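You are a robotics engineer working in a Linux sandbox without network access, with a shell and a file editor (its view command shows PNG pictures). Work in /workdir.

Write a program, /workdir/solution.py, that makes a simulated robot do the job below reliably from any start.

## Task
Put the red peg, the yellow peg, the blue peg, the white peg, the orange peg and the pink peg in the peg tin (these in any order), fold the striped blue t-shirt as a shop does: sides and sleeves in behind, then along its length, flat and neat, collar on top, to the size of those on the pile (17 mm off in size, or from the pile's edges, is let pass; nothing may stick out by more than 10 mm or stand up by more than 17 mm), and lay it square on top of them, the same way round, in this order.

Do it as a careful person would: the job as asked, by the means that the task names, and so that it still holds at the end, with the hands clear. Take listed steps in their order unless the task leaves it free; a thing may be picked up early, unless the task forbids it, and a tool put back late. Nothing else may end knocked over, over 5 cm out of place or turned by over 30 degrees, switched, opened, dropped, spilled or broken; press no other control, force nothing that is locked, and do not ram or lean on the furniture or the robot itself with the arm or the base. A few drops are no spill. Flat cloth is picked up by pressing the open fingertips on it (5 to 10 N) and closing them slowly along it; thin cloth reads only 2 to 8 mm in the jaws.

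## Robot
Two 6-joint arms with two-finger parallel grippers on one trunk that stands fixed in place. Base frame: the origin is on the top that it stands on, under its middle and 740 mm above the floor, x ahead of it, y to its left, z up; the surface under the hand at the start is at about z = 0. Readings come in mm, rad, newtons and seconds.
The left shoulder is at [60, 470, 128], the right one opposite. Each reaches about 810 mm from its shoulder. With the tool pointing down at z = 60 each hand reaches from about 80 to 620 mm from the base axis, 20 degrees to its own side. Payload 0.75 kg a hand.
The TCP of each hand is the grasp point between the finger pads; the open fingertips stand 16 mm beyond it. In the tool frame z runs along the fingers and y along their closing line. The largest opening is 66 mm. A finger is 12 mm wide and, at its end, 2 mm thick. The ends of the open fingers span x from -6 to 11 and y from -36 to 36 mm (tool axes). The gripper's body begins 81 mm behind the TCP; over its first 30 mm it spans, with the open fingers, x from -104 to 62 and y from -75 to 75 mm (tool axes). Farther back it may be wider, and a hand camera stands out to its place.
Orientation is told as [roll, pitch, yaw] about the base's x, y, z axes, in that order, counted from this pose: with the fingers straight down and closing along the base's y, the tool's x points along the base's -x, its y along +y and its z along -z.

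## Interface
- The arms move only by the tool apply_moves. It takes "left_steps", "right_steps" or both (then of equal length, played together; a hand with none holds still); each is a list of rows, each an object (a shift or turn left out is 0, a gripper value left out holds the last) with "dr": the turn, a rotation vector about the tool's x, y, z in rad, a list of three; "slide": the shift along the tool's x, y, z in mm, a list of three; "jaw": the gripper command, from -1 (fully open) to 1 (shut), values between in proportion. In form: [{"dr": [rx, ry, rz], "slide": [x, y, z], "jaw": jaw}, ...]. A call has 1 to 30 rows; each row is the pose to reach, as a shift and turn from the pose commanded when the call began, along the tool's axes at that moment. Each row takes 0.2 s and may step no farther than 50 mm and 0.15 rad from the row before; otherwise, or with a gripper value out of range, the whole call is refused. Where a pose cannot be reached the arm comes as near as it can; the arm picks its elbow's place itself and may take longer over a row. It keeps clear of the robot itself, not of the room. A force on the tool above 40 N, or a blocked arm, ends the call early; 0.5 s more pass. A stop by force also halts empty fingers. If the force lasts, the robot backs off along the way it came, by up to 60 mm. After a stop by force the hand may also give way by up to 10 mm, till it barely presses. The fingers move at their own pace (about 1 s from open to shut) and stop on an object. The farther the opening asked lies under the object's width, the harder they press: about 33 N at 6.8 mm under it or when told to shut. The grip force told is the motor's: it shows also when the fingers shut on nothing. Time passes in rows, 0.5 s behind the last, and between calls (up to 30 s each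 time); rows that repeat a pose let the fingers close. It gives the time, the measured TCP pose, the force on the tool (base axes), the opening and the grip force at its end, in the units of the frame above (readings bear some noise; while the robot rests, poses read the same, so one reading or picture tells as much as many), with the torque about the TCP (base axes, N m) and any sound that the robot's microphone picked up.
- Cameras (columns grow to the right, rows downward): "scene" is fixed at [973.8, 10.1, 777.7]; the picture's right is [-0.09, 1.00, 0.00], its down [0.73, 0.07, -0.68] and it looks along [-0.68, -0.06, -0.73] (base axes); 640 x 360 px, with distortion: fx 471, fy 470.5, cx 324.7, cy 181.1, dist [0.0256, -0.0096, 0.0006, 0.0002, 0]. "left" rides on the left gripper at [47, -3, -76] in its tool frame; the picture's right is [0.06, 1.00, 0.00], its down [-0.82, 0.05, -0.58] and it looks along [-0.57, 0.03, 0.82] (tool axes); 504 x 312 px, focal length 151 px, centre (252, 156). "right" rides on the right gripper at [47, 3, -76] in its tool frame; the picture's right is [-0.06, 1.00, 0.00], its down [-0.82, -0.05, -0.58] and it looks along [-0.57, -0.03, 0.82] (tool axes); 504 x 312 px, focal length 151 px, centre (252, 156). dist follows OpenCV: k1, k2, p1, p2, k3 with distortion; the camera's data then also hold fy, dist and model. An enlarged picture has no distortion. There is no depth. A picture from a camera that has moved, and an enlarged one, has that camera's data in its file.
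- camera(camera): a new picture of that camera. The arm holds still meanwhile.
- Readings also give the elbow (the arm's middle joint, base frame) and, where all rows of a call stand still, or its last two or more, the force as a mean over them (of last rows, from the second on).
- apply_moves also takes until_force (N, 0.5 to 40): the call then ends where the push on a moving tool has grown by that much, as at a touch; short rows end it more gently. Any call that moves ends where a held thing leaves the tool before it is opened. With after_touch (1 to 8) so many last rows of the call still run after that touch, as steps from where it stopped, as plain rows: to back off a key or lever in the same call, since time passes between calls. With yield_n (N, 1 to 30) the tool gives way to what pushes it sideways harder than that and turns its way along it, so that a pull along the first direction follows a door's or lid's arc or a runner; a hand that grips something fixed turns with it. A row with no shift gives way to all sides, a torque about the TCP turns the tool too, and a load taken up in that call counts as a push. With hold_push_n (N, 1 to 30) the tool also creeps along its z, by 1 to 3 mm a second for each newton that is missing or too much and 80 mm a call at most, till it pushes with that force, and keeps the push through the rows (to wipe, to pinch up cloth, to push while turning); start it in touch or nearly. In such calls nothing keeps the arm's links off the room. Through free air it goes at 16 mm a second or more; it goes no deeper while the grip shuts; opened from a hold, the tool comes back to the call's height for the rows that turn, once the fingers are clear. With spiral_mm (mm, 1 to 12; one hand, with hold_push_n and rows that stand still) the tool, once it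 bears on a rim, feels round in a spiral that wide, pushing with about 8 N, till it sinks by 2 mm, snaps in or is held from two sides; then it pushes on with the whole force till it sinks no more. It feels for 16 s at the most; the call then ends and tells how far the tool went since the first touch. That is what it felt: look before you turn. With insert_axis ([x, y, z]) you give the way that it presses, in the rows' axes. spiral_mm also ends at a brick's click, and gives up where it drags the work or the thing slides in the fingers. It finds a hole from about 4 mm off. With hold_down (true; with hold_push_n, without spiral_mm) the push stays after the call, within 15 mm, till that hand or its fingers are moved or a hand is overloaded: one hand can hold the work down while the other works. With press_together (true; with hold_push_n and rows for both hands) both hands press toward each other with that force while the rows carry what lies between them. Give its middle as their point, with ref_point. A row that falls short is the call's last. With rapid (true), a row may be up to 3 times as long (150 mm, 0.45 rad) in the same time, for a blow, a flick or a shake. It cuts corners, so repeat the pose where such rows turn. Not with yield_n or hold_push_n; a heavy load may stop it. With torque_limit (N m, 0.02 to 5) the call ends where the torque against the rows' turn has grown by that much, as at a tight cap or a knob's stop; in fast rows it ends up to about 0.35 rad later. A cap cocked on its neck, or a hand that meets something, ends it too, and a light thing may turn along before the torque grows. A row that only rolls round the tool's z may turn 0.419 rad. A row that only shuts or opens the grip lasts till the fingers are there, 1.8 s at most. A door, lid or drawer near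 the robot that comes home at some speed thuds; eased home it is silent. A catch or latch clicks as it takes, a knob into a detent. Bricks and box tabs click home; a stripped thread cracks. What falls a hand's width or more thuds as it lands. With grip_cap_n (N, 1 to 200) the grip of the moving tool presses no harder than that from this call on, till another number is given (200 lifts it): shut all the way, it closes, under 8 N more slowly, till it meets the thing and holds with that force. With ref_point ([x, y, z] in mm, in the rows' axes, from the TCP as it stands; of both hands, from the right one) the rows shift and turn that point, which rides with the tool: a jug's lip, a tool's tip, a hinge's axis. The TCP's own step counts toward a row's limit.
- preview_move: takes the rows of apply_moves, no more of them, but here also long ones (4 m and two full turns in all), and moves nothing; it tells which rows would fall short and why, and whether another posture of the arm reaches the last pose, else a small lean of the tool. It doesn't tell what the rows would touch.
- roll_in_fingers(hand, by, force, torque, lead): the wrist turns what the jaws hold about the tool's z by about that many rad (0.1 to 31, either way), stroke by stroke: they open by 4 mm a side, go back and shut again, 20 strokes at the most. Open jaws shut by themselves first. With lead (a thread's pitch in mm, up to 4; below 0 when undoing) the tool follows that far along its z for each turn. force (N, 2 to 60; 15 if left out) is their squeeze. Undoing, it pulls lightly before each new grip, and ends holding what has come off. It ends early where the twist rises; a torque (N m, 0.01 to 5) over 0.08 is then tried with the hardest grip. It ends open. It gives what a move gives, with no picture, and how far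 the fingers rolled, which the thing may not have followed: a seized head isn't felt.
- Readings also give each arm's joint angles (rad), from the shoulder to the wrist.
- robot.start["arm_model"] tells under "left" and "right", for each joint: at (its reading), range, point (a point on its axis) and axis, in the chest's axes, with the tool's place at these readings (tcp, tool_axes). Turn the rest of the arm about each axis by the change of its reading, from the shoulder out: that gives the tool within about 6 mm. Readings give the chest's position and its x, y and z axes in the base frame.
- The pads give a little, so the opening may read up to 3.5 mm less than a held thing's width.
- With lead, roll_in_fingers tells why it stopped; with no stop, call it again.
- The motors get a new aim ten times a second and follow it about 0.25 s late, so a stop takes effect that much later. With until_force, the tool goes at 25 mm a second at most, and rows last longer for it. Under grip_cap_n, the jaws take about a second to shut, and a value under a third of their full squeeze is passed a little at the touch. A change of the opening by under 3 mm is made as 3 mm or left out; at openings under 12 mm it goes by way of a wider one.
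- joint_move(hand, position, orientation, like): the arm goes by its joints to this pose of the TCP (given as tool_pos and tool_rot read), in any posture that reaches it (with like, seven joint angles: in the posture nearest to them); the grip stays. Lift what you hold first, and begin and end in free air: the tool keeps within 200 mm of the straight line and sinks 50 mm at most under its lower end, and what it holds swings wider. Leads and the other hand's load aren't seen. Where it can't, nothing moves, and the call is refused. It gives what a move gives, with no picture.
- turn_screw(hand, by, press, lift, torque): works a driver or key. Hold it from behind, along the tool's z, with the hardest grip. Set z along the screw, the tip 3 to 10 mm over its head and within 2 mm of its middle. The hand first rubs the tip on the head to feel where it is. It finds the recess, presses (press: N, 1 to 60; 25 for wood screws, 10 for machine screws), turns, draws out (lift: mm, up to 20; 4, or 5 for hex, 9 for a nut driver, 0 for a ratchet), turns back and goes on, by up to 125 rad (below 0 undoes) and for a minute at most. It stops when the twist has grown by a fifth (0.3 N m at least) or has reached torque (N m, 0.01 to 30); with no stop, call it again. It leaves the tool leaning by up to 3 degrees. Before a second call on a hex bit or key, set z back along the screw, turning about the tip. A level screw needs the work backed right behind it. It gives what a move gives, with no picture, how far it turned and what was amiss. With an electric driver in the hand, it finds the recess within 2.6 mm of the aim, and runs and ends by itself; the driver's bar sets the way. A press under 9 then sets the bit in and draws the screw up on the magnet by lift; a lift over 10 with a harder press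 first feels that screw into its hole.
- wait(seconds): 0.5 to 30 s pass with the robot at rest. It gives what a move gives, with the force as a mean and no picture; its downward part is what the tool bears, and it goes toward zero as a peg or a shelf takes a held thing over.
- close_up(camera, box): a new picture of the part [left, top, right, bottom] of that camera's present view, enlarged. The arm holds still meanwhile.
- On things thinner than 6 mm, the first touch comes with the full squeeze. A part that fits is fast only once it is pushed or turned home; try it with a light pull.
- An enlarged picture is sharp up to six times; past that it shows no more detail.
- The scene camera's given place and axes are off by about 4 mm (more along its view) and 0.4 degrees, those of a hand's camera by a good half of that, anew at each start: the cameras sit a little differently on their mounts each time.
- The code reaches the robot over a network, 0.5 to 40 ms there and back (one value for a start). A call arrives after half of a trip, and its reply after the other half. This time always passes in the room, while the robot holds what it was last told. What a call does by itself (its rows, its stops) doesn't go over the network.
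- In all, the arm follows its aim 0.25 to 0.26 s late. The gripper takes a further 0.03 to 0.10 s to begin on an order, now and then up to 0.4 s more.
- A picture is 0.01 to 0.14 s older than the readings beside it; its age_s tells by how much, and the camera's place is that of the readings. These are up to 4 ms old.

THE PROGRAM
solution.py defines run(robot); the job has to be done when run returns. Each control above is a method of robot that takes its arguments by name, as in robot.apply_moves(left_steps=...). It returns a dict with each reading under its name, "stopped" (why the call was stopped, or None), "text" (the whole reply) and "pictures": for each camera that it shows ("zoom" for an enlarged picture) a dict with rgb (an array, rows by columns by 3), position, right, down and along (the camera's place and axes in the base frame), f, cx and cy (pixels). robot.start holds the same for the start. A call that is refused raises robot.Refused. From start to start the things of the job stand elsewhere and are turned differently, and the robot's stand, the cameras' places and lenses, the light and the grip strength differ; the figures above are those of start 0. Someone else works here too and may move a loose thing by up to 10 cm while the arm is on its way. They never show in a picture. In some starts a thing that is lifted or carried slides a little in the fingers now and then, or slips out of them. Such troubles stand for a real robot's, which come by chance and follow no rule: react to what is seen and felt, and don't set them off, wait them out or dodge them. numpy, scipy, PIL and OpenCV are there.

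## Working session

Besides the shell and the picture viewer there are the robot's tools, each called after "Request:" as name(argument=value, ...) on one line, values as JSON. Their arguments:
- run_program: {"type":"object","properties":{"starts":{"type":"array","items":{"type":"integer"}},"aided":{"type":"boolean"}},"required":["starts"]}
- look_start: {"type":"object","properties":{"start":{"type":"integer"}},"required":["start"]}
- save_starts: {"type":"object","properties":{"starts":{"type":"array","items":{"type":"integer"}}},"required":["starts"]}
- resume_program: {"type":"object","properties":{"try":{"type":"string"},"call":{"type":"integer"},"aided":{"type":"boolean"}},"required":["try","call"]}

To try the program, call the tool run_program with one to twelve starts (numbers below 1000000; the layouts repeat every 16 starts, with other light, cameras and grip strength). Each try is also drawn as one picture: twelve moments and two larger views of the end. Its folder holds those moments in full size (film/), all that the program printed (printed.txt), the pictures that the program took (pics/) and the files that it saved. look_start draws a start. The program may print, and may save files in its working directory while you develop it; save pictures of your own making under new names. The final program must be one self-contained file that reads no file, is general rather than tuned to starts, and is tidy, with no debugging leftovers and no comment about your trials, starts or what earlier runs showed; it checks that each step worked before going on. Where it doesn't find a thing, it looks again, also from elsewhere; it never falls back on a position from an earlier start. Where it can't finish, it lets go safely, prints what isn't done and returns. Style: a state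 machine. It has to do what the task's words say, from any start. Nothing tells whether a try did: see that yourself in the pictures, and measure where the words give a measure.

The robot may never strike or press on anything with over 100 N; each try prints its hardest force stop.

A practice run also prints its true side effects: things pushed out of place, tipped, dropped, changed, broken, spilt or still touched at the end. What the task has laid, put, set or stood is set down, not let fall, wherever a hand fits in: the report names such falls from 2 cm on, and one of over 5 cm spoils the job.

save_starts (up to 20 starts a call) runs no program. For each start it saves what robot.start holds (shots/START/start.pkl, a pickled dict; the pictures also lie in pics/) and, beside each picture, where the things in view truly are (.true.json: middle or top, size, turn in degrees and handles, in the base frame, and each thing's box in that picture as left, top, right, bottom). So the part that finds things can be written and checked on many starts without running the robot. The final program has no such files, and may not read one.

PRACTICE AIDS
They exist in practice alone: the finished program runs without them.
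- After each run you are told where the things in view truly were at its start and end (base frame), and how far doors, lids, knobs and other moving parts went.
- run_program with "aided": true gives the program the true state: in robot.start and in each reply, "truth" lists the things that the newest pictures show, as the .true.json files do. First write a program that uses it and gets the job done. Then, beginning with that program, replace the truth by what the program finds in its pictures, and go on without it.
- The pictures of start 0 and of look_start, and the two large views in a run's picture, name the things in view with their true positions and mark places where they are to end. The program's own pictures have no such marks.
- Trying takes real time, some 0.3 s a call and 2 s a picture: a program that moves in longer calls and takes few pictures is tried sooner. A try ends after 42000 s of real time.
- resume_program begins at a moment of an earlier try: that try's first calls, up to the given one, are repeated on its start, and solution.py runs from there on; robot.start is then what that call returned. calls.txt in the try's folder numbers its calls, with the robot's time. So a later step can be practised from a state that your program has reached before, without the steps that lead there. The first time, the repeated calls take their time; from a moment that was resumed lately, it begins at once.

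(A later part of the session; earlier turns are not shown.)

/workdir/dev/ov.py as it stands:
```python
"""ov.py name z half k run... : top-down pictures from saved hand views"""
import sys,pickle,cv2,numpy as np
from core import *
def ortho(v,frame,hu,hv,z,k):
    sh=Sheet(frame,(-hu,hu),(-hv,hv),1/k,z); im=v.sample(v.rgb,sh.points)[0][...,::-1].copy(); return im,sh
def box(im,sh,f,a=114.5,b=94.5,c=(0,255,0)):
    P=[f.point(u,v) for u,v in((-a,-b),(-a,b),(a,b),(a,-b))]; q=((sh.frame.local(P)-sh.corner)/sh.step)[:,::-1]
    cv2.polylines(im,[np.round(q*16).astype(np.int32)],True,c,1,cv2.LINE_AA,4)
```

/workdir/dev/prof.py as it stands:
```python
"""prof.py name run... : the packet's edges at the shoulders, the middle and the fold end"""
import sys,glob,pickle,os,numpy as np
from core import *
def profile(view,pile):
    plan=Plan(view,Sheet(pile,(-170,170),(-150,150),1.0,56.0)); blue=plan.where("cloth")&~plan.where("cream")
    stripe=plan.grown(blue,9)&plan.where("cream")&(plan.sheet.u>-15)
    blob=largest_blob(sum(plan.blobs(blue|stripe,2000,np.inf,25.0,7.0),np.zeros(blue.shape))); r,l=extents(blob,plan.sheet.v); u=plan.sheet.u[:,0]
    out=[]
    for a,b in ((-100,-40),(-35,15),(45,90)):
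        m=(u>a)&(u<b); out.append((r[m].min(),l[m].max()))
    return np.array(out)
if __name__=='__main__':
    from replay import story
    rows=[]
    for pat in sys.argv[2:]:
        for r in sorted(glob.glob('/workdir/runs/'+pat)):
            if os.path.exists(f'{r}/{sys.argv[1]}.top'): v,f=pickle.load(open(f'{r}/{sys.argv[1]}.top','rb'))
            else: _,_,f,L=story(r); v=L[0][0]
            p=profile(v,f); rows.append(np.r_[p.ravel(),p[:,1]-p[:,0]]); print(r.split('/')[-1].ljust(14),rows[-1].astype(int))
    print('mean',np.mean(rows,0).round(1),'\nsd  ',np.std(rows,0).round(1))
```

View /workdir/dev/m1.png

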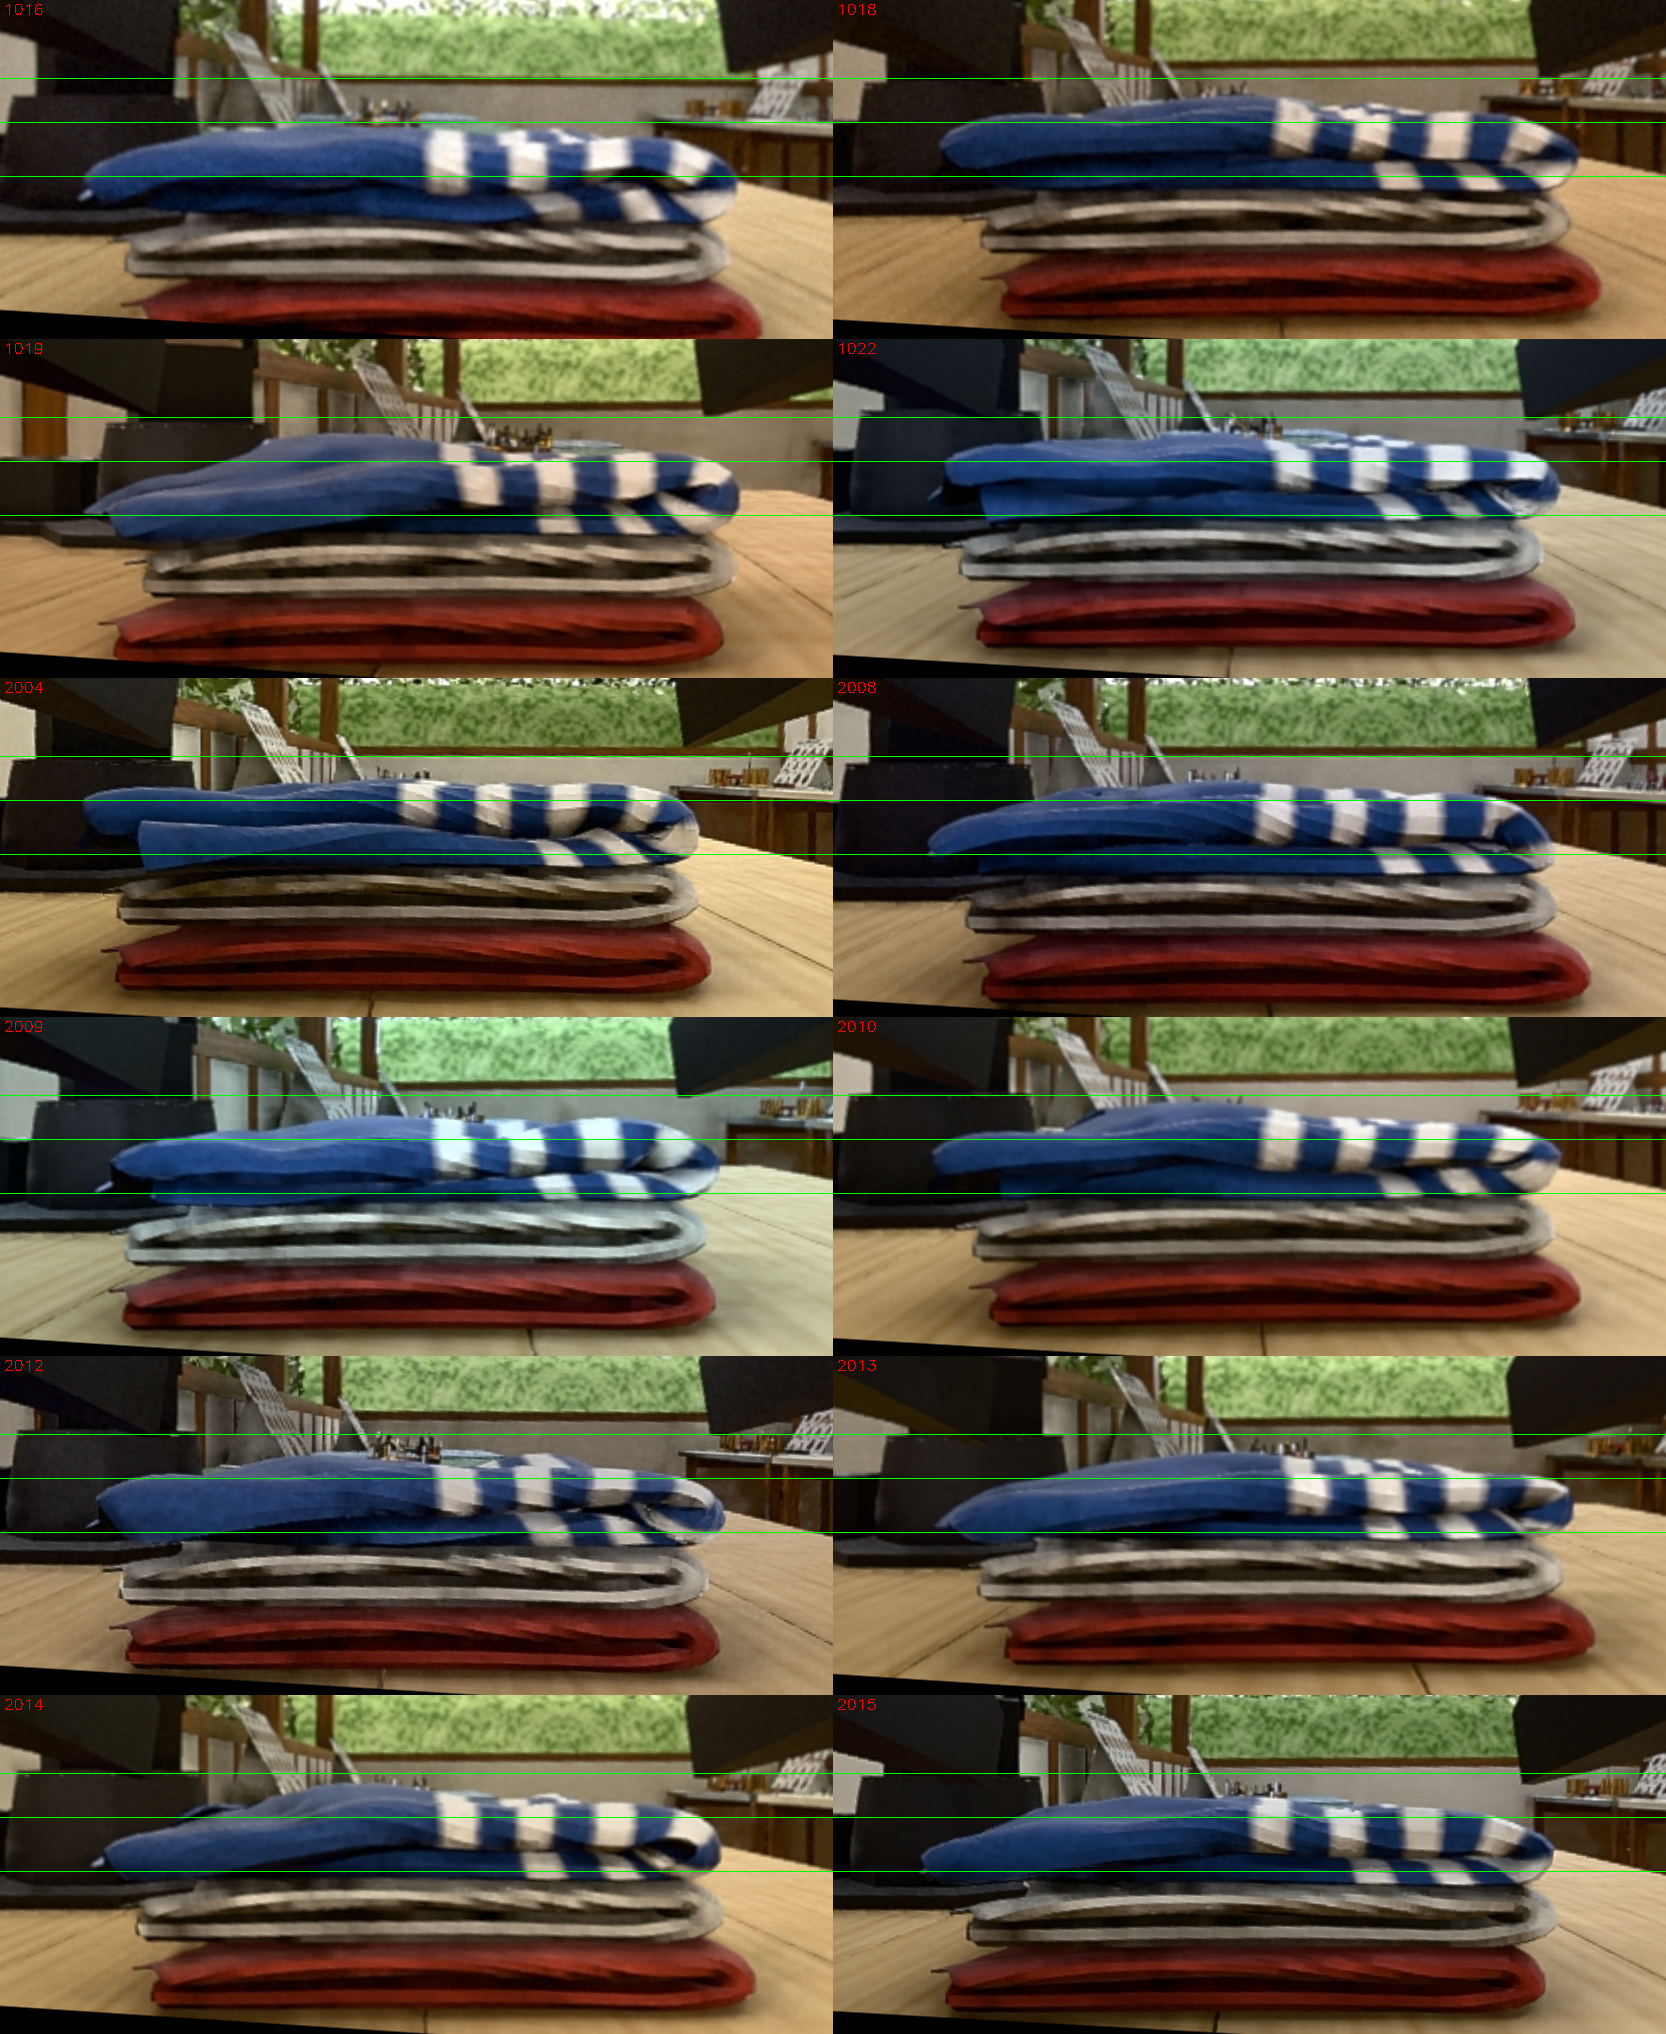

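Request:
run_program(starts=[3016,3017,3018,3019])

```text
start 3016: the program ran to its end; ended at 301 s after 188 calls; force stops 0; side effects: none; picture: runs/037_start3016/film.png
truly, at the start (base frame, mm): peg middle [578.0, -233.0, 8.0], turned -96.0 degrees; tin top [223.0, -184.0, 4.0], turned 65.0 degrees; peg middle [573.0, -118.0, 8.0], turned 10.0 degrees; peg middle [514.0, -232.0, 8.0], turned 73.0 degrees; peg middle [383.0, -81.0, 8.0], turned 101.0 degrees; peg middle [366.0, -192.0, 8.0], turned -80.0 degrees; peg middle [479.0, -96.0, 8.0], turned 62.0 degrees; striped blue t-shirt middle [334.0, 200.0, 2.0], its own corners (two of the hem, then the upper outer ends) [[565.0, 33.0, 2.0], [566.0, 366.0, 2.0], [219.0, 452.0, 3.0], [219.0, -52.0, 3.0]], the middle of its top edge [131.0, 200.0, 2.0], 100% lying open; peg tin middle [223.0, -184.0, 25.0], turned 65.0 degrees
truly, at the end (base frame, mm): peg middle [214.0, -201.0, 29.0], turned 155.0 degrees; tin top [223.0, -184.0, 4.0], turned 65.0 degrees; peg middle [243.0, -171.0, 29.0], turned -24.0 degrees; peg middle [211.0, -178.0, 12.0], turned 66.0 degrees; peg middle [266.0, -202.0, 12.0], turned 66.0 degrees; peg middle [184.0, -169.0, 12.0], turned -113.0 degrees; peg middle [239.0, -190.0, 12.0], turned 65.0 degrees; striped blue t-shirt middle [371.0, 609.0, 55.0], its own corners (two of the hem, then the upper outer ends) [[291.0, 556.0, 48.0], [268.0, 595.0, 49.0], [327.0, 599.0, 55.0], [297.0, 621.0, 65.0]], the middle of its top edge [268.0, 568.0, 52.0], 26% lying open; folded cream t-shirt middle [363.0, 613.0, 31.0], turned 107.0 degrees; folded red t-shirt middle [358.0, 602.0, 10.0], turned 106.0 degrees; peg tin middle [223.0, -184.0, 25.0],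 turned 65.0 degrees
Done.

start 3017: the program ran to its end; ended at 318 s after 193 calls; force stops 0; side effects: none; picture: runs/037_start3017/film.png
truly, at the start (base frame, mm): peg middle [638.0, -274.0, 8.0], turned 95.0 degrees; tin top [250.0, -209.0, 4.0], turned 102.0 degrees; peg middle [586.0, -67.0, 8.0], turned -85.0 degrees; peg middle [581.0, -333.0, 8.0], turned 106.0 degrees; peg middle [572.0, -211.0, 8.0], turned 106.0 degrees; peg middle [397.0, -257.0, 8.0], turned -74.0 degrees; peg middle [428.0, -152.0, 8.0], turned 81.0 degrees; striped blue t-shirt middle [367.0, 137.0, 2.0], its own corners (two of the hem, then the upper outer ends) [[598.0, -26.0, 7.0], [598.0, 304.0, 2.0], [252.0, 389.0, 2.0], [253.0, -116.0, 3.0]], the middle of its top edge [164.0, 137.0, 2.0], 100% lying open; peg tin middle [250.0, -209.0, 25.0], turned 102.0 degrees
truly, at the end (base frame, mm): peg middle [254.0, -227.0, 29.0], turned 13.0 degrees; tin top [250.0, -209.0, 4.0], turned 102.0 degrees; peg middle [248.0, -189.0, 29.0], turned -167.0 degrees; peg middle [234.0, -212.0, 12.0], turned -77.0 degrees; peg middle [264.0, -205.0, 12.0], turned 103.0 degrees; peg middle [208.0, -219.0, 12.0], turned -77.0 degrees; peg middle [291.0, -200.0, 12.0], turned 102.0 degrees; striped blue t-shirt middle [425.0, 568.0, 53.0], its own corners (two of the hem, then the upper outer ends) [[349.0, 505.0, 54.0], [319.0, 544.0, 48.0], [379.0, 536.0, 47.0], [351.0, 582.0, 55.0]], the middle of its top edge [334.0, 506.0, 49.0], 27% lying open; folded cream t-shirt middle [421.0, 566.0, 31.0], turned 123.0 degrees; folded red t-shirt middle [421.0, 565.0, 10.0], turned 123.0 degrees; peg tin middle [250.0, -209.0, 25.0], turned 102.0 degrees
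Done.

start 3018: the program ran to its end; ended at 290 s after 182 calls; force stops 0; side effects: none; picture: runs/037_start3018/film.png
truly, at the start (base frame, mm): peg middle [565.0, -211.0, 8.0], turned 87.0 degrees; tin top [200.0, -184.0, 4.0], turned 89.0 degrees; peg middle [546.0, -28.0, 8.0], turned 98.0 degrees; peg middle [505.0, -253.0, 8.0], turned 81.0 degrees; peg middle [525.0, -141.0, 8.0], turned 88.0 degrees; peg middle [338.0, -148.0, 8.0], turned -105.0 degrees; peg middle [446.0, -47.0, 8.0], turned 68.0 degrees; striped blue t-shirt middle [334.0, 200.0, 2.0], its own corners (two of the hem, then the upper outer ends) [[565.0, 33.0, 2.0], [566.0, 366.0, 2.0], [219.0, 452.0, 3.0], [219.0, -52.0, 3.0]], the middle of its top edge [131.0, 200.0, 2.0], 100% lying open; peg tin middle [200.0, -184.0, 25.0], turned 89.0 degrees
truly, at the end (base frame, mm): peg middle [185.0, -184.0, 12.0], turned 88.0 degrees; tin top [200.0, -184.0, 4.0], turned 89.0 degrees; peg middle [201.0, -162.0, 29.0], turned 1.0 degrees; peg middle [243.0, -183.0, 12.0], turned 93.0 degrees; peg middle [214.0, -183.0, 12.0], turned 89.0 degrees; peg middle [157.0, -183.0, 12.0], turned -89.0 degrees; peg middle [202.0, -204.0, 29.0], turned -1.0 degrees; striped blue t-shirt middle [419.0, 578.0, 53.0], its own corners (two of the hem, then the upper outer ends) [[325.0, 533.0, 55.0], [314.0, 595.0, 48.0], [366.0, 559.0, 48.0], [382.0, 640.0, 56.0]], the middle of its top edge [308.0, 580.0, 45.0], 27% lying open; folded cream t-shirt middle [416.0, 573.0, 31.0], turned 95.0 degrees; folded red t-shirt middle [410.0, 566.0, 10.0], turned 95.0 degrees; peg tin middle [200.0, -184.0, 25.0], turned 89.0 degrees
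Done.

start 3019: the program ran to its end; ended at 314 s after 192 calls; force stops 0; side effects: none; picture: runs/037_start3019/film.png
truly, at the start (base frame, mm): peg middle [548.0, -251.0, 8.0], turned -93.0 degrees; tin top [293.0, -233.0, 4.0], turned 61.0 degrees; peg middle [555.0, -116.0, 8.0], turned -101.0 degrees; peg middle [501.0, -251.0, 8.0], turned 81.0 degrees; peg middle [507.0, -151.0, 8.0], turned 97.0 degrees; peg middle [450.0, -288.0, 8.0], turned -87.0 degrees; peg middle [392.0, -59.0, 8.0], turned 69.0 degrees; striped blue t-shirt middle [334.0, 200.0, 2.0], its own corners (two of the hem, then the upper outer ends) [[565.0, 33.0, 2.0], [565.0, 366.0, 2.0], [219.0, 452.0, 3.0], [219.0, -52.0, 3.0]], the middle of its top edge [131.0, 200.0, 2.0], 100% lying open; peg tin middle [293.0, -233.0, 25.0], turned 61.0 degrees
truly, at the end (base frame, mm): peg middle [307.0, -240.0, 12.0], turned -119.0 degrees; tin top [293.0, -233.0, 4.0], turned 61.0 degrees; peg middle [318.0, -223.0, 29.0], turned 150.0 degrees; peg middle [334.0, -254.0, 12.0], turned 62.0 degrees; peg middle [284.0, -250.0, 29.0], turned -31.0 degrees; peg middle [256.0, -213.0, 12.0], turned -118.0 degrees; peg middle [282.0, -225.0, 12.0], turned 61.0 degrees; striped blue t-shirt middle [323.0, 610.0, 54.0], its own corners (two of the hem, then the upper outer ends) [[224.0, 609.0, 49.0], [226.0, 636.0, 53.0], [270.0, 634.0, 53.0], [297.0, 674.0, 56.0]], the middle of its top edge [213.0, 612.0, 47.0], 26% lying open; folded cream t-shirt middle [319.0, 611.0, 31.0], turned 83.0 degrees; folded red t-shirt middle [310.0, 613.0, 10.0], turned 81.0 degrees; peg tin middle [293.0, -233.0, 25.0], turned 61.0 degrees
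Done.
```

```bash
cd /workdir/dev; set -f; python3 replay.py '037_*'; python3 prof.py x '037_*'; python3 stick.py '037_*'; cmp ../solution.py sol_036.py && cmp ../solution.py ../runs/037_start3019/solution.py && echo same
```

```text
3016 strip 416.0 177.0 over [ 1.5  0.5  4.5 -0.5]
3017 strip 425.0 171.0 over [ 0.5 -3.5 -1.5 -2.5]
3018 strip 416.5 173.0 over [ 2.5 -5.5 -2.5  7.5]
3019 strip 417.0 169.0 over [ 6.5 -4.5 -2.5 -6.5]
037_start3016  [ -98   72 -101   86  -92   94  170  187  186]
037_start3017  [-93  92 -95  92 -92  91 185 187 183]
037_start3018  [-84 102 -83  97 -92  90 186 180 182]
037_start3019  [-92  80 -93  88 -90  89 172 181 179]
mean [-91.8  86.5 -93.   90.8 -91.5  91.  178.2 183.8 182.5] 
sd   [ 5.  11.4  6.5  4.2  0.9  1.9  7.3  3.3  2.5]
3016  | size  226 x  186 turn   6.0 beyond own sides [8. 3. 3. 5.] | size  226 x  186 turn   0.0 beyond own sides [8. 3. 3. 4.]
3017  | size  227 x  188 turn   0.0 beyond own sides [11.  1.  2.  1.] | size  226 x  189 turn   0.9 beyond own sides [10.  2.  4.  1.]
3018  | size  230 x  186 turn  -3.3 beyond own sides [12.  2.  4.  4.] | size  233 x  185 turn   1.8 beyond own sides [13.  3.  5.  2.]
3019  | size  231 x  182 turn   1.8 beyond own sides [12.  2.  3.  4.] | size  231 x  184 turn   0.0 beyond own sides [11.  2.  3.  5.]
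same
```

View /workdir/dev/m2.png

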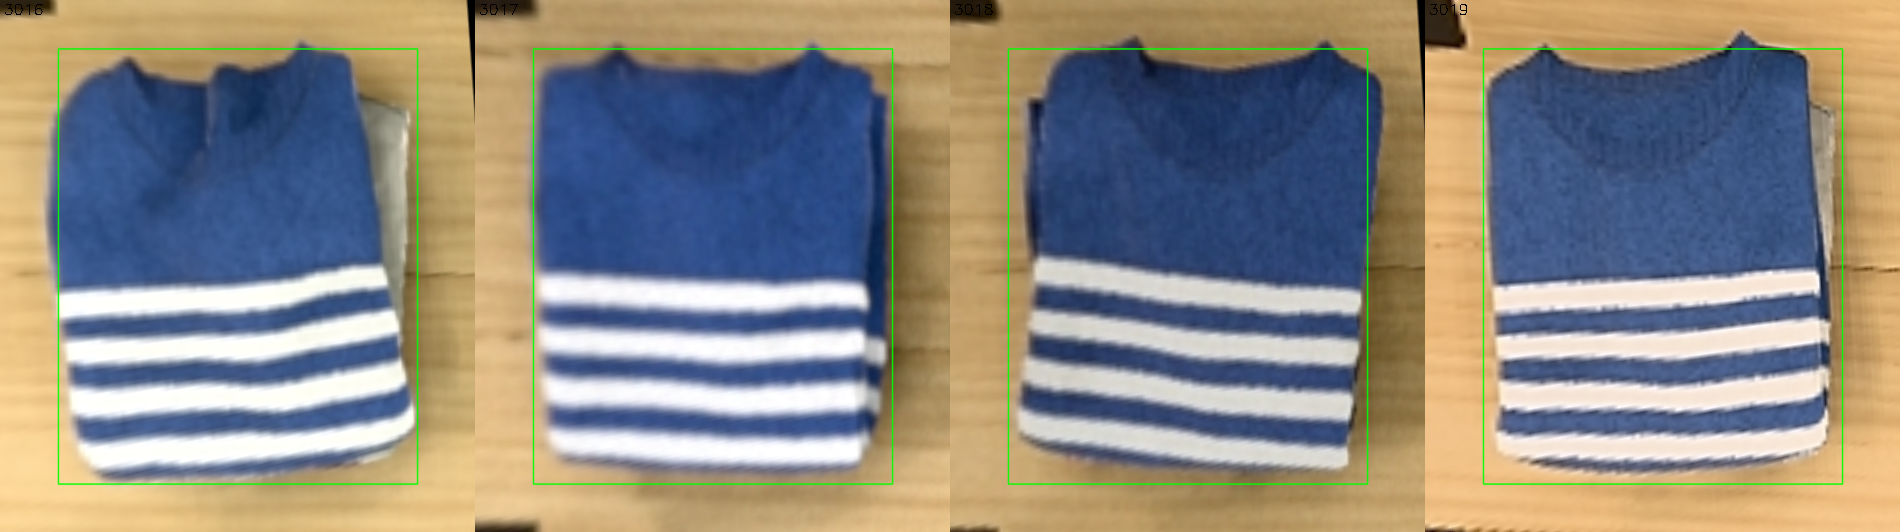

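View /workdir/dev/m1.png

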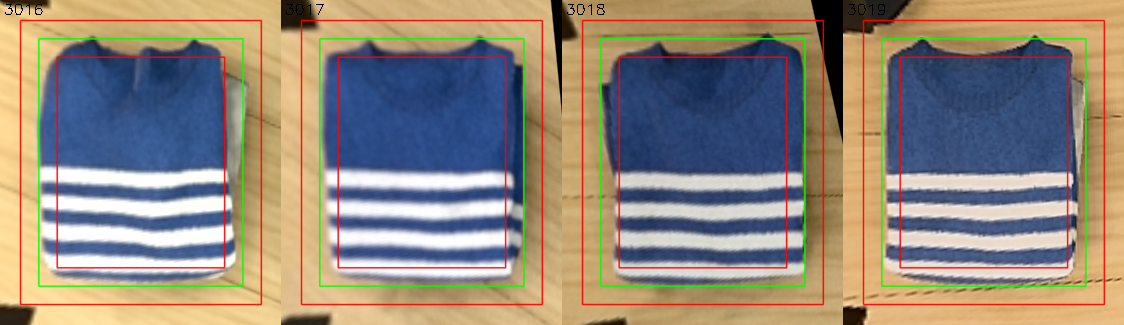

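View /workdir/dev/m0.png

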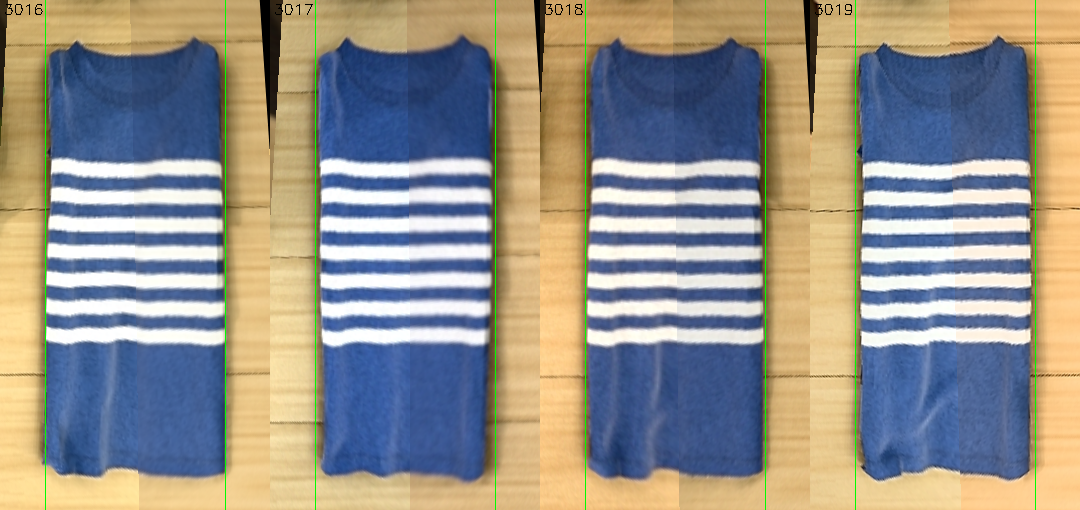

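View /workdir/runs/037_start3016/film.png

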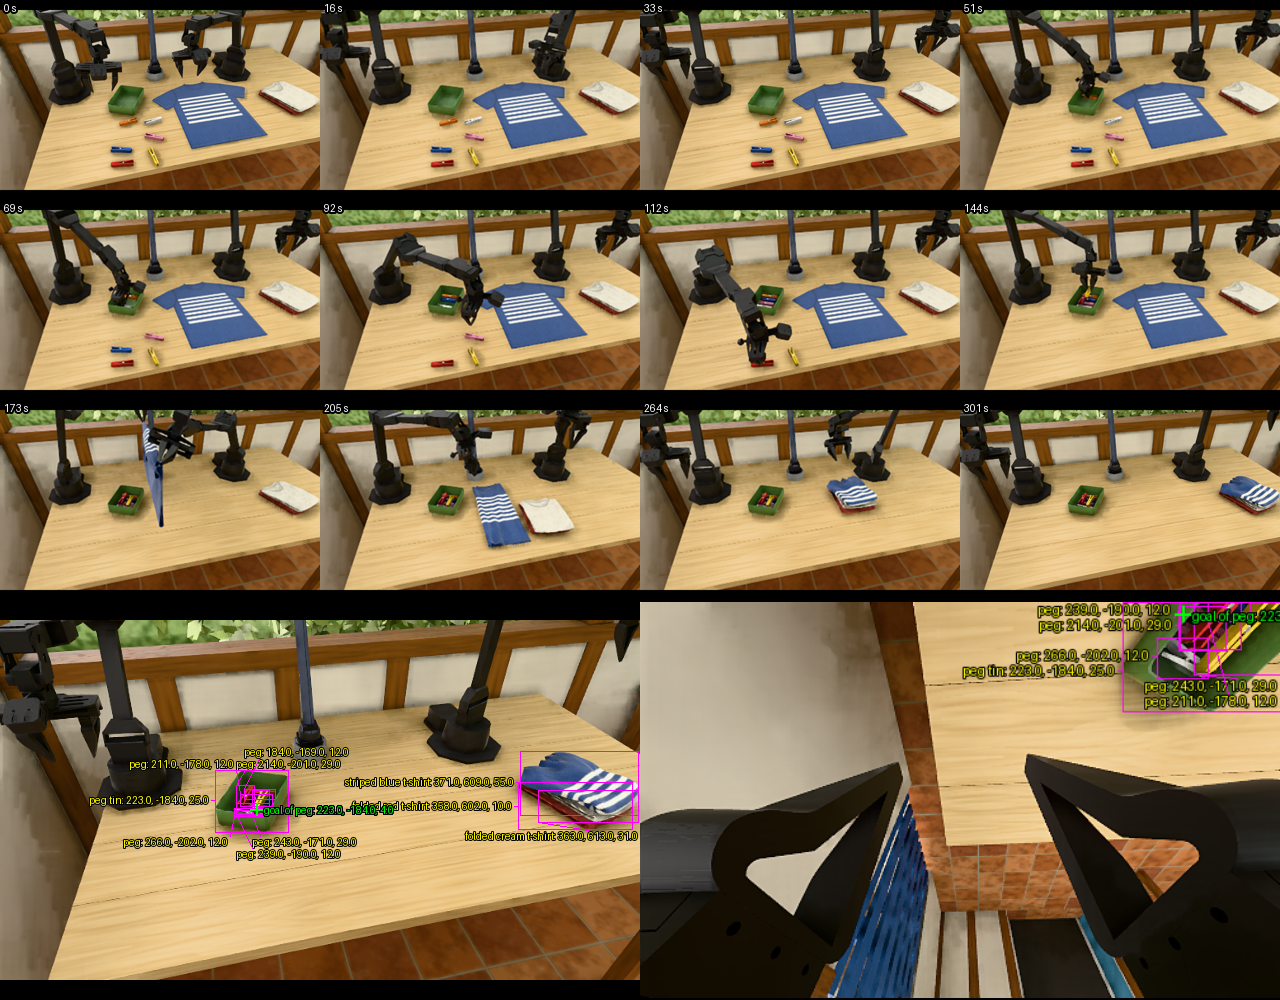

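```bash
cd /workdir/dev; cat parts/60_strip.py; cat parts/20_arm.py; tail -50 ../runs/037_start3016/calls.txt | cut -c1-200
```

```text
# ---------------------------------------------------------------- the folded shirt

def overhead(views, sheet, classify):
    """What the views show on a sheet, each point from the camera most nearly above it."""
    best, steepest = None, np.zeros(sheet.u.shape)
    for view in views:
        seen, known = view.sample(classify(view.rgb), sheet.points)
        rays = view.position - sheet.points
        steepness = known * rays[..., 2] / np.linalg.norm(rays, axis=2)
        best = seen if best is None else np.where((steepness > steepest)[..., None], seen, best)
        steepest = np.maximum(steepness, steepest)
    return best, steepest > 0


def largest_blob(mask):
    count, labels, stats, _ = cv2.connectedComponentsWithStats(mask.astype(np.uint8))
    if count < 2:
        raise Trouble("the shirt is not where it was laid")
    contours, _ = cv2.findContours((labels == 1 + np.argmax(stats[1:, 4])).astype(np.uint8),
                                   cv2.RETR_EXTERNAL, cv2.CHAIN_APPROX_NONE)
    return cv2.fillPoly(np.zeros(mask.shape, np.uint8), contours, 1) > 0


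def extents(blob, values):
    """The least and the greatest value in each row of a blob."""
    return np.where(blob, values, np.inf).min(1), np.where(blob, values, -np.inf).max(1)


Strip = namedtuple("Strip", "frame length width")


def measure_strip(views, frame):
    """The shirt with its sides folded in: its frame and its size."""
    for _ in range(2):
        sheet = Sheet(frame, (-490, 35), (-160, 160), 1.0, 9.0)
        seen, known = overhead(views, sheet, blue_and_wood)
        blob = largest_blob(known & (seen[..., 1] < 0.5))
        u = sheet.u[:, 0]
        right, left = extents(blob, sheet.v)
        rows = (u > -385) & (u < -40) & blob.any(1)
        if rows.sum() < 200:
            raise Trouble("the shirt does not lie at full length")
        slope, middle = np.polyfit(u[rows], (left[rows] + right[rows]) / 2, 1)
        if abs(slope) > 0.3 or abs(middle - 218 * slope) > 70:
            raise Trouble("the shirt is not where it was laid")
        neck, hem = (np.median(ends[np.abs(sheet.v[0] - middle - slope * end) < 25])
                     for ends, end in zip(extents(blob.T, sheet.u.T), (-435, 0)))
        if not np.isfinite(hem - neck):
            raise Trouble("the shirt does not lie straight")
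        shift = (neck + 435 + hem) / 2
        frame = frame.moved(shift, middle + slope * shift, np.degrees(np.arctan(slope)))
    rows = (u > -385) & (u < -8)
    return Strip(frame, hem - neck, float(np.median((left - right)[rows])))


def measure_packet(view, pile):
    """How far the folded shirt reaches beyond the pile's edges: at the collar, the fold, the right and the left."""
    plan = Plan(view, Sheet(pile, (-170, 170), (-150, 150), 1.0, 56.0))
    blue = plan.where("cloth") & ~plan.where("cream")
    last_stripe = plan.grown(blue, STRIPE_WIDTH + 4) & plan.where("cream") & (plan.sheet.u > 60)
    blob = largest_blob(sum(plan.blobs(blue | last_stripe, 2000, np.inf, 25.0, 7.0), np.zeros(blue.shape)))
    u, v = plan.sheet.u[blob], plan.sheet.v[blob]
    return np.array([-u.min(), u.max(), -v.min(), v.max()]) - np.repeat([PILE_LENGTH, PILE_WIDTH], 2) / 2


# ---------------------------------------------------------------- the arms

class Arm:
    """One arm's model: the errors of its readings, its sag and its friction."""

    COMPLIANCE = np.array([9.2, 6.5, 8.6, 15.0, 18.0, 50.0]) * 1e-6     # rad per N mm
    FRICTION = np.array([4.0, 11.0, 10.0, 3.0, 3.0, 6.0]) * 1e-3        # rad of lag

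    def __init__(self, side):
        self.side, self.shoulder = side, SHOULDERS[side]
        self.offsets, self.shift, self.mount = np.zeros(6), np.zeros(3), np.zeros(6)
        self.lag = np.zeros(6)
        self.trim = np.zeros(6)
        self.aim = self.goal = None

    def skeleton(self, pose):
        """The six joint axes and a point on each, elbow up."""
        wrist = pose.p - HAND * pose.R[:, 2]
        span = wrist - self.shoulder
        length = min(np.linalg.norm(span), UPPER_ARM + FOREARM - 1.0)
        out = heading(bearing(span))
        rise = np.arctan2(span[2], span @ out) + np.arccos(
            (UPPER_ARM ** 2 + length ** 2 - FOREARM ** 2) / (2 * UPPER_ARM * length))
        elbow = self.shoulder + UPPER_ARM * (np.cos(rise) * out + np.sin(rise) * UP)
        across, along = np.cross(UP, out), (wrist - elbow) / np.linalg.norm(wrist - elbow)
        pitch = np.cross(along, pose.R[:, 2])
        pitch /= max(np.linalg.norm(pitch), 1e-6)
        return (np.array([UP, across, across, along, pitch, pose.R[:, 2]]),
                np.array([self.shoulder, self.shoulder, elbow, wrist, wrist, wrist]))

    def jacobian(self, pose, point=None):
        axes, pivots = self.skeleton(pose)
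        return np.hstack([np.cross(axes, (pose.p if point is None else point) - pivots), axes]).T

    def bent(self, pose, angles):
        """The pose after each joint has turned by a further small angle."""
        p, R = pose
        for axis, pivot, angle in list(zip(*self.skeleton(pose), angles))[::-1]:
            step = turn(axis * angle)
            p, R = pivot + step @ (p - pivot), step @ R
        return Pose(p, R)

    def stretch(self, pose):
        return np.linalg.norm(pose.p - HAND * pose.R[:, 2] - self.shoulder)

    def wrist(self, pose):
        """How far the wrist is bent, and how far it is rolled."""
        along, pitch, fingers = self.skeleton(pose)[0][3:]
        return np.arccos(np.clip([along @ fingers, pitch @ pose.R[:, 1]], -1, 1))

    def within_reach(self, pose):
        """The pose, with the fingers turned away from the shoulder as far as arm and wrist demand."""
        span = pose.p - self.shoulder
        length = np.linalg.norm(span)
        allowed = np.arccos(np.clip((length ** 2 + HAND ** 2 - MOST_STRETCH ** 2) / (2 * HAND * length), -1, 1))
        excess = np.arccos(np.clip(pose.R[:, 2] @ span / length, -1, 1)) - allowed
        axis = np.cross(pose.R[:, 2], span)
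        axis /= np.linalg.norm(axis)
        pose = Pose(pose.p, turn(max(excess, 0.0) * axis) @ pose.R)
        for _ in range(3):
            pose = Pose(pose.p, turn(max(self.wrist(pose)[0] - MOST_BEND, 0.0) * axis) @ pose.R)
        return pose

    def truly(self, read):
        p, R = self.bent(read, self.offsets)
        return Pose(p + self.shift, R)

    def as_read(self, true):
        read = true
        for _ in range(3):
            p, R = self.truly(read)
            read = Pose(read.p + true.p - p, true.R @ R.T @ read.R)
        return read

    def camera(self, read, view):
        """A view of this hand's camera, put where the camera truly is."""
        true = self.truly(read)
        back = true.R @ read.R.T
        position = true.p + back @ (view.position - read.p) + true.R @ self.mount[:3]
        return view.placed(position, turn(true.R @ self.mount[3:]) @ back @ view.axes)

    def sag(self, pose):
        axes, pivots = self.skeleton(pose)
        lever = lambda joint, arm: -axes[joint] @ np.cross(arm, UP)
        upper, fore, hand = pivots[2] - pivots[1], pivots[3] - pivots[2], 100 * pose.R[:, 2]
        return 1e-6 * np.array([
            0.0,
            2000 + 42.4 * lever(1, upper) + 23.7 * lever(1, fore) + 45 * lever(1, hand),
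            4500 + 7.0 * lever(2, fore) + 62 * lever(2, hand),
            180 * lever(3, hand), 90 * lever(4, hand), 0.0])

    def advance(self, step):
        """The pose to command so that the fingertips come to this step's pose and press."""
        pose = self.within_reach(step.pose)
        read = self.as_read(pose)
        jacobian = self.jacobian(read)
        way = np.r_[pose.p - self.goal.p, turn_between(self.goal.R, pose.R)]
        rates = np.linalg.solve(jacobian.T @ jacobian + 1e-3 * np.eye(6), jacobian.T @ way)
        self.lag = np.clip(self.lag + rates / 0.006, -1.0, 1.0)
        self.goal = pose
        load = self.COMPLIANCE * (jacobian[:3].T @ (-step.press * UP))
        p, R = self.bent(read, self.FRICTION * self.lag - self.sag(read) + load)
        return Pose(p + self.trim[:3], turn(self.trim[3:]) @ R)


def as_row(origin, pose, opening):
    row = {"slide": (origin.R.T @ (pose.p - origin.p)).tolist(),
           "dr": Rotation.from_matrix(origin.R.T @ pose.R).as_rotvec().tolist()}
    if opening is not None:
        row["jaw"] = float(np.clip(1 - 2 * opening / FULL_OPENING, -1, 1))
    return row


class Rig:
    """Moves the hands through true poses and takes their pictures."""

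    def __init__(self, robot):
        self.robot, self.reply = robot, robot.start
        self.arms = {side: Arm(side) for side in SHOULDERS}
        for side in self.arms:
            self.resync(side)

    def read(self, side):
        R = Rotation.from_euler("xyz", self.reply[side + "_tool_rot"]).as_matrix() @ FINGERS_DOWN
        return Pose(np.array(self.reply[side + "_tool_pos"], float) + TIP * R[:, 2], R)

    def pose(self, side):
        return self.arms[side].truly(self.read(side))

    def goal(self, side):
        return self.arms[side].goal

    def width(self, side):
        return float(self.reply[side + "_gripper_width"])

    def resync(self, side):
        """Works the commanded pose out of the readings, where it is not known."""
        arm, read = self.arms[side], self.read(side)
        axes, pivots = arm.skeleton(read)
        torques = np.cross(axes, pivots[3] - pivots) @ np.array(self.reply[side + "_contact_force"])
        arm.aim = arm.bent(read, -arm.sag(read) - arm.COMPLIANCE * torques)
        arm.goal = arm.truly(read)

    def jump(self, side, pose):
        """Goes by the joints to a pose in free air; the commanded pose is then known exactly."""
        arm = self.arms[side]
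        arm.trim[:] = 0.0
        before, aim = arm.goal, arm.advance(Step(pose))
        angles = Rotation.from_matrix(aim.R @ FINGERS_DOWN).as_euler("xyz")
        try:
            self.reply = self.robot.joint_move(
                hand=side, position=(aim.p - TIP * aim.R[:, 2]).tolist(), orientation=angles.tolist(),
                like=[0.0, 0.0, 0.0, 1.5, 0.0, 1.4, 0.0])
        except self.robot.Refused:
            arm.goal = before
            raise
        arm.aim = aim
        if self.reply["stopped"]:
            self.resync(side)
            raise Trouble(f"the {side} arm was stopped: {self.reply['stopped']}")

    def play(self, paths, **options):
        """Plays one list of steps for each hand, all of one length, a step to a row where it fits."""
        tool = lambda aim: Pose(aim.p - TIP * aim.R[:, 2], aim.R)
        arms = [self.arms[side] for side in paths]
        rows = [[(tool(arm.aim), None) for arm in arms]]
        for steps in zip(*paths.values()):
            before = [pose for pose, _ in rows[-1]]
            for arm, step in zip(arms, steps):
                arm.aim = arm.advance(step)
            count = int(max(max(np.linalg.norm(tool(arm.aim).p - pose.p) / 48,
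                                np.linalg.norm(turn_between(pose.R, arm.aim.R)) / 0.14)
                            for arm, pose in zip(arms, before))) + 1
            rows += [[(blend(pose, tool(arm.aim), (i + 1) / count), step.opening)
                      for arm, pose, step in zip(arms, before, steps)] for i in range(count)]
        for first in range(0, len(rows) - 1, 30):
            origins, *batch = rows[first:first + 31]
            steps = {side + "_steps": [as_row(origins[i][0], *row[i]) for row in batch]
                     for i, side in enumerate(paths)}
            self.reply = self.robot.apply_moves(**steps, **options)
            if self.reply["stopped"]:
                for side in paths:
                    self.resync(side)
                if "until_force" in options:
                    return
                raise Trouble(f"a move was stopped: {self.reply['stopped']}")
        if any(np.linalg.norm(self.pose(side).p - self.goal(side).p) > 35 + 5 * steps[-1].press
               for side, steps in paths.items()):
            for side in paths:
                self.resync(side)
            raise Trouble("a hand fell short of its goal")

    def line(self, routes, pace=30.0):
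        """Steps along straight legs between each hand's waypoints, the hands keeping time."""
        last = {side: self.goal(side) for side in routes}
        paths = {side: [] for side in routes}
        for leg in zip(*routes.values()):
            ends = {side: end if isinstance(end, Step) else Step(end) for side, end in zip(routes, leg)}
            count = max(max(np.linalg.norm(end.pose.p - last[side].p) / pace,
                            np.linalg.norm(turn_between(last[side].R, end.pose.R)) / 0.11)
                        for side, end in ends.items())
            count = max(1, int(np.ceil(count)))
            for side, end in ends.items():
                paths[side] += [end._replace(pose=blend(last[side], end.pose, (i + 1) / count))
                                for i in range(count)]
                last[side] = end.pose
        return paths

    def go(self, routes, pace=30.0, **options):
        self.play(self.line(routes, pace), **options)

    def travel(self, side, pose):
        """Goes to a pose in free air: by the joints, or else up, across and down."""
        try:
            self.jump(side, pose)
        except self.robot.Refused:
            here = self.goal(side)
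            self.go({side: [raised(end, max(0.0, 190.0 - end.p[2])) for end in (here, pose)] + [pose]}, pace=45)

    def picture(self, camera, box=None):
        """A new picture, or an enlarged part of one, with the camera's place as it is told."""
        if box is None:
            return View(self.robot.camera(camera=camera)["pictures"][camera],
                        past_fingers(self.width(camera)) if camera in self.arms else None)
        return View(self.robot.close_up(camera=camera, box=[int(b) for b in box])["pictures"]["zoom"])

    def look(self, side, box=None):
        """A new picture of a hand's camera, from where that truly is."""
        return self.arms[side].camera(self.read(side), self.picture(side, box))
139 188.6 s camera
140 190.7 s joint_move
141 190.7 s camera
142 191.7 s joint_move
143 191.7 s camera
144 193.9 s joint_move
145 200.5 s apply_moves
146 203.0 s apply_moves
147 204.9 s joint_move
148 204.9 s camera
149 207.3 s joint_move
150 212.8 s apply_moves
151 214.8 s joint_move
152 214.9 s camera
153 217.5 s joint_move
154 218.9 s apply_moves
155 220.2 s apply_moves
156 221.8 s apply_moves
157 223.5 s apply_moves
158 226.3 s apply_moves
159 228.8 s apply_moves
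160 233.4 s apply_moves
161 235.2 s apply_moves
162 237.5 s apply_moves
163 238.8 s apply_moves
164 241.8 s apply_moves
165 243.0 s apply_moves
166 249.6 s apply_moves
167 254.1 s apply_moves
168 255.5 s apply_moves
169 257.5 s joint_move
170 259.1 s joint_move
171 259.1 s camera
172 259.9 s joint_move
173 260.7 s joint_move
174 260.7 s camera
175 264.0 s joint_move
176 269.4 s apply_moves
177 272.1 s joint_move
178 272.1 s camera
179 276.0 s joint_move
180 280.6 s apply_moves
181 283.9 s joint_move
182 283.9 s camera
183 287.8 s joint_move
184 294.5 s apply_moves
185 296.0 s apply_moves
186 299.7 s joint_move
187 299.7 s camera
188 301.2 s apply_moves
```

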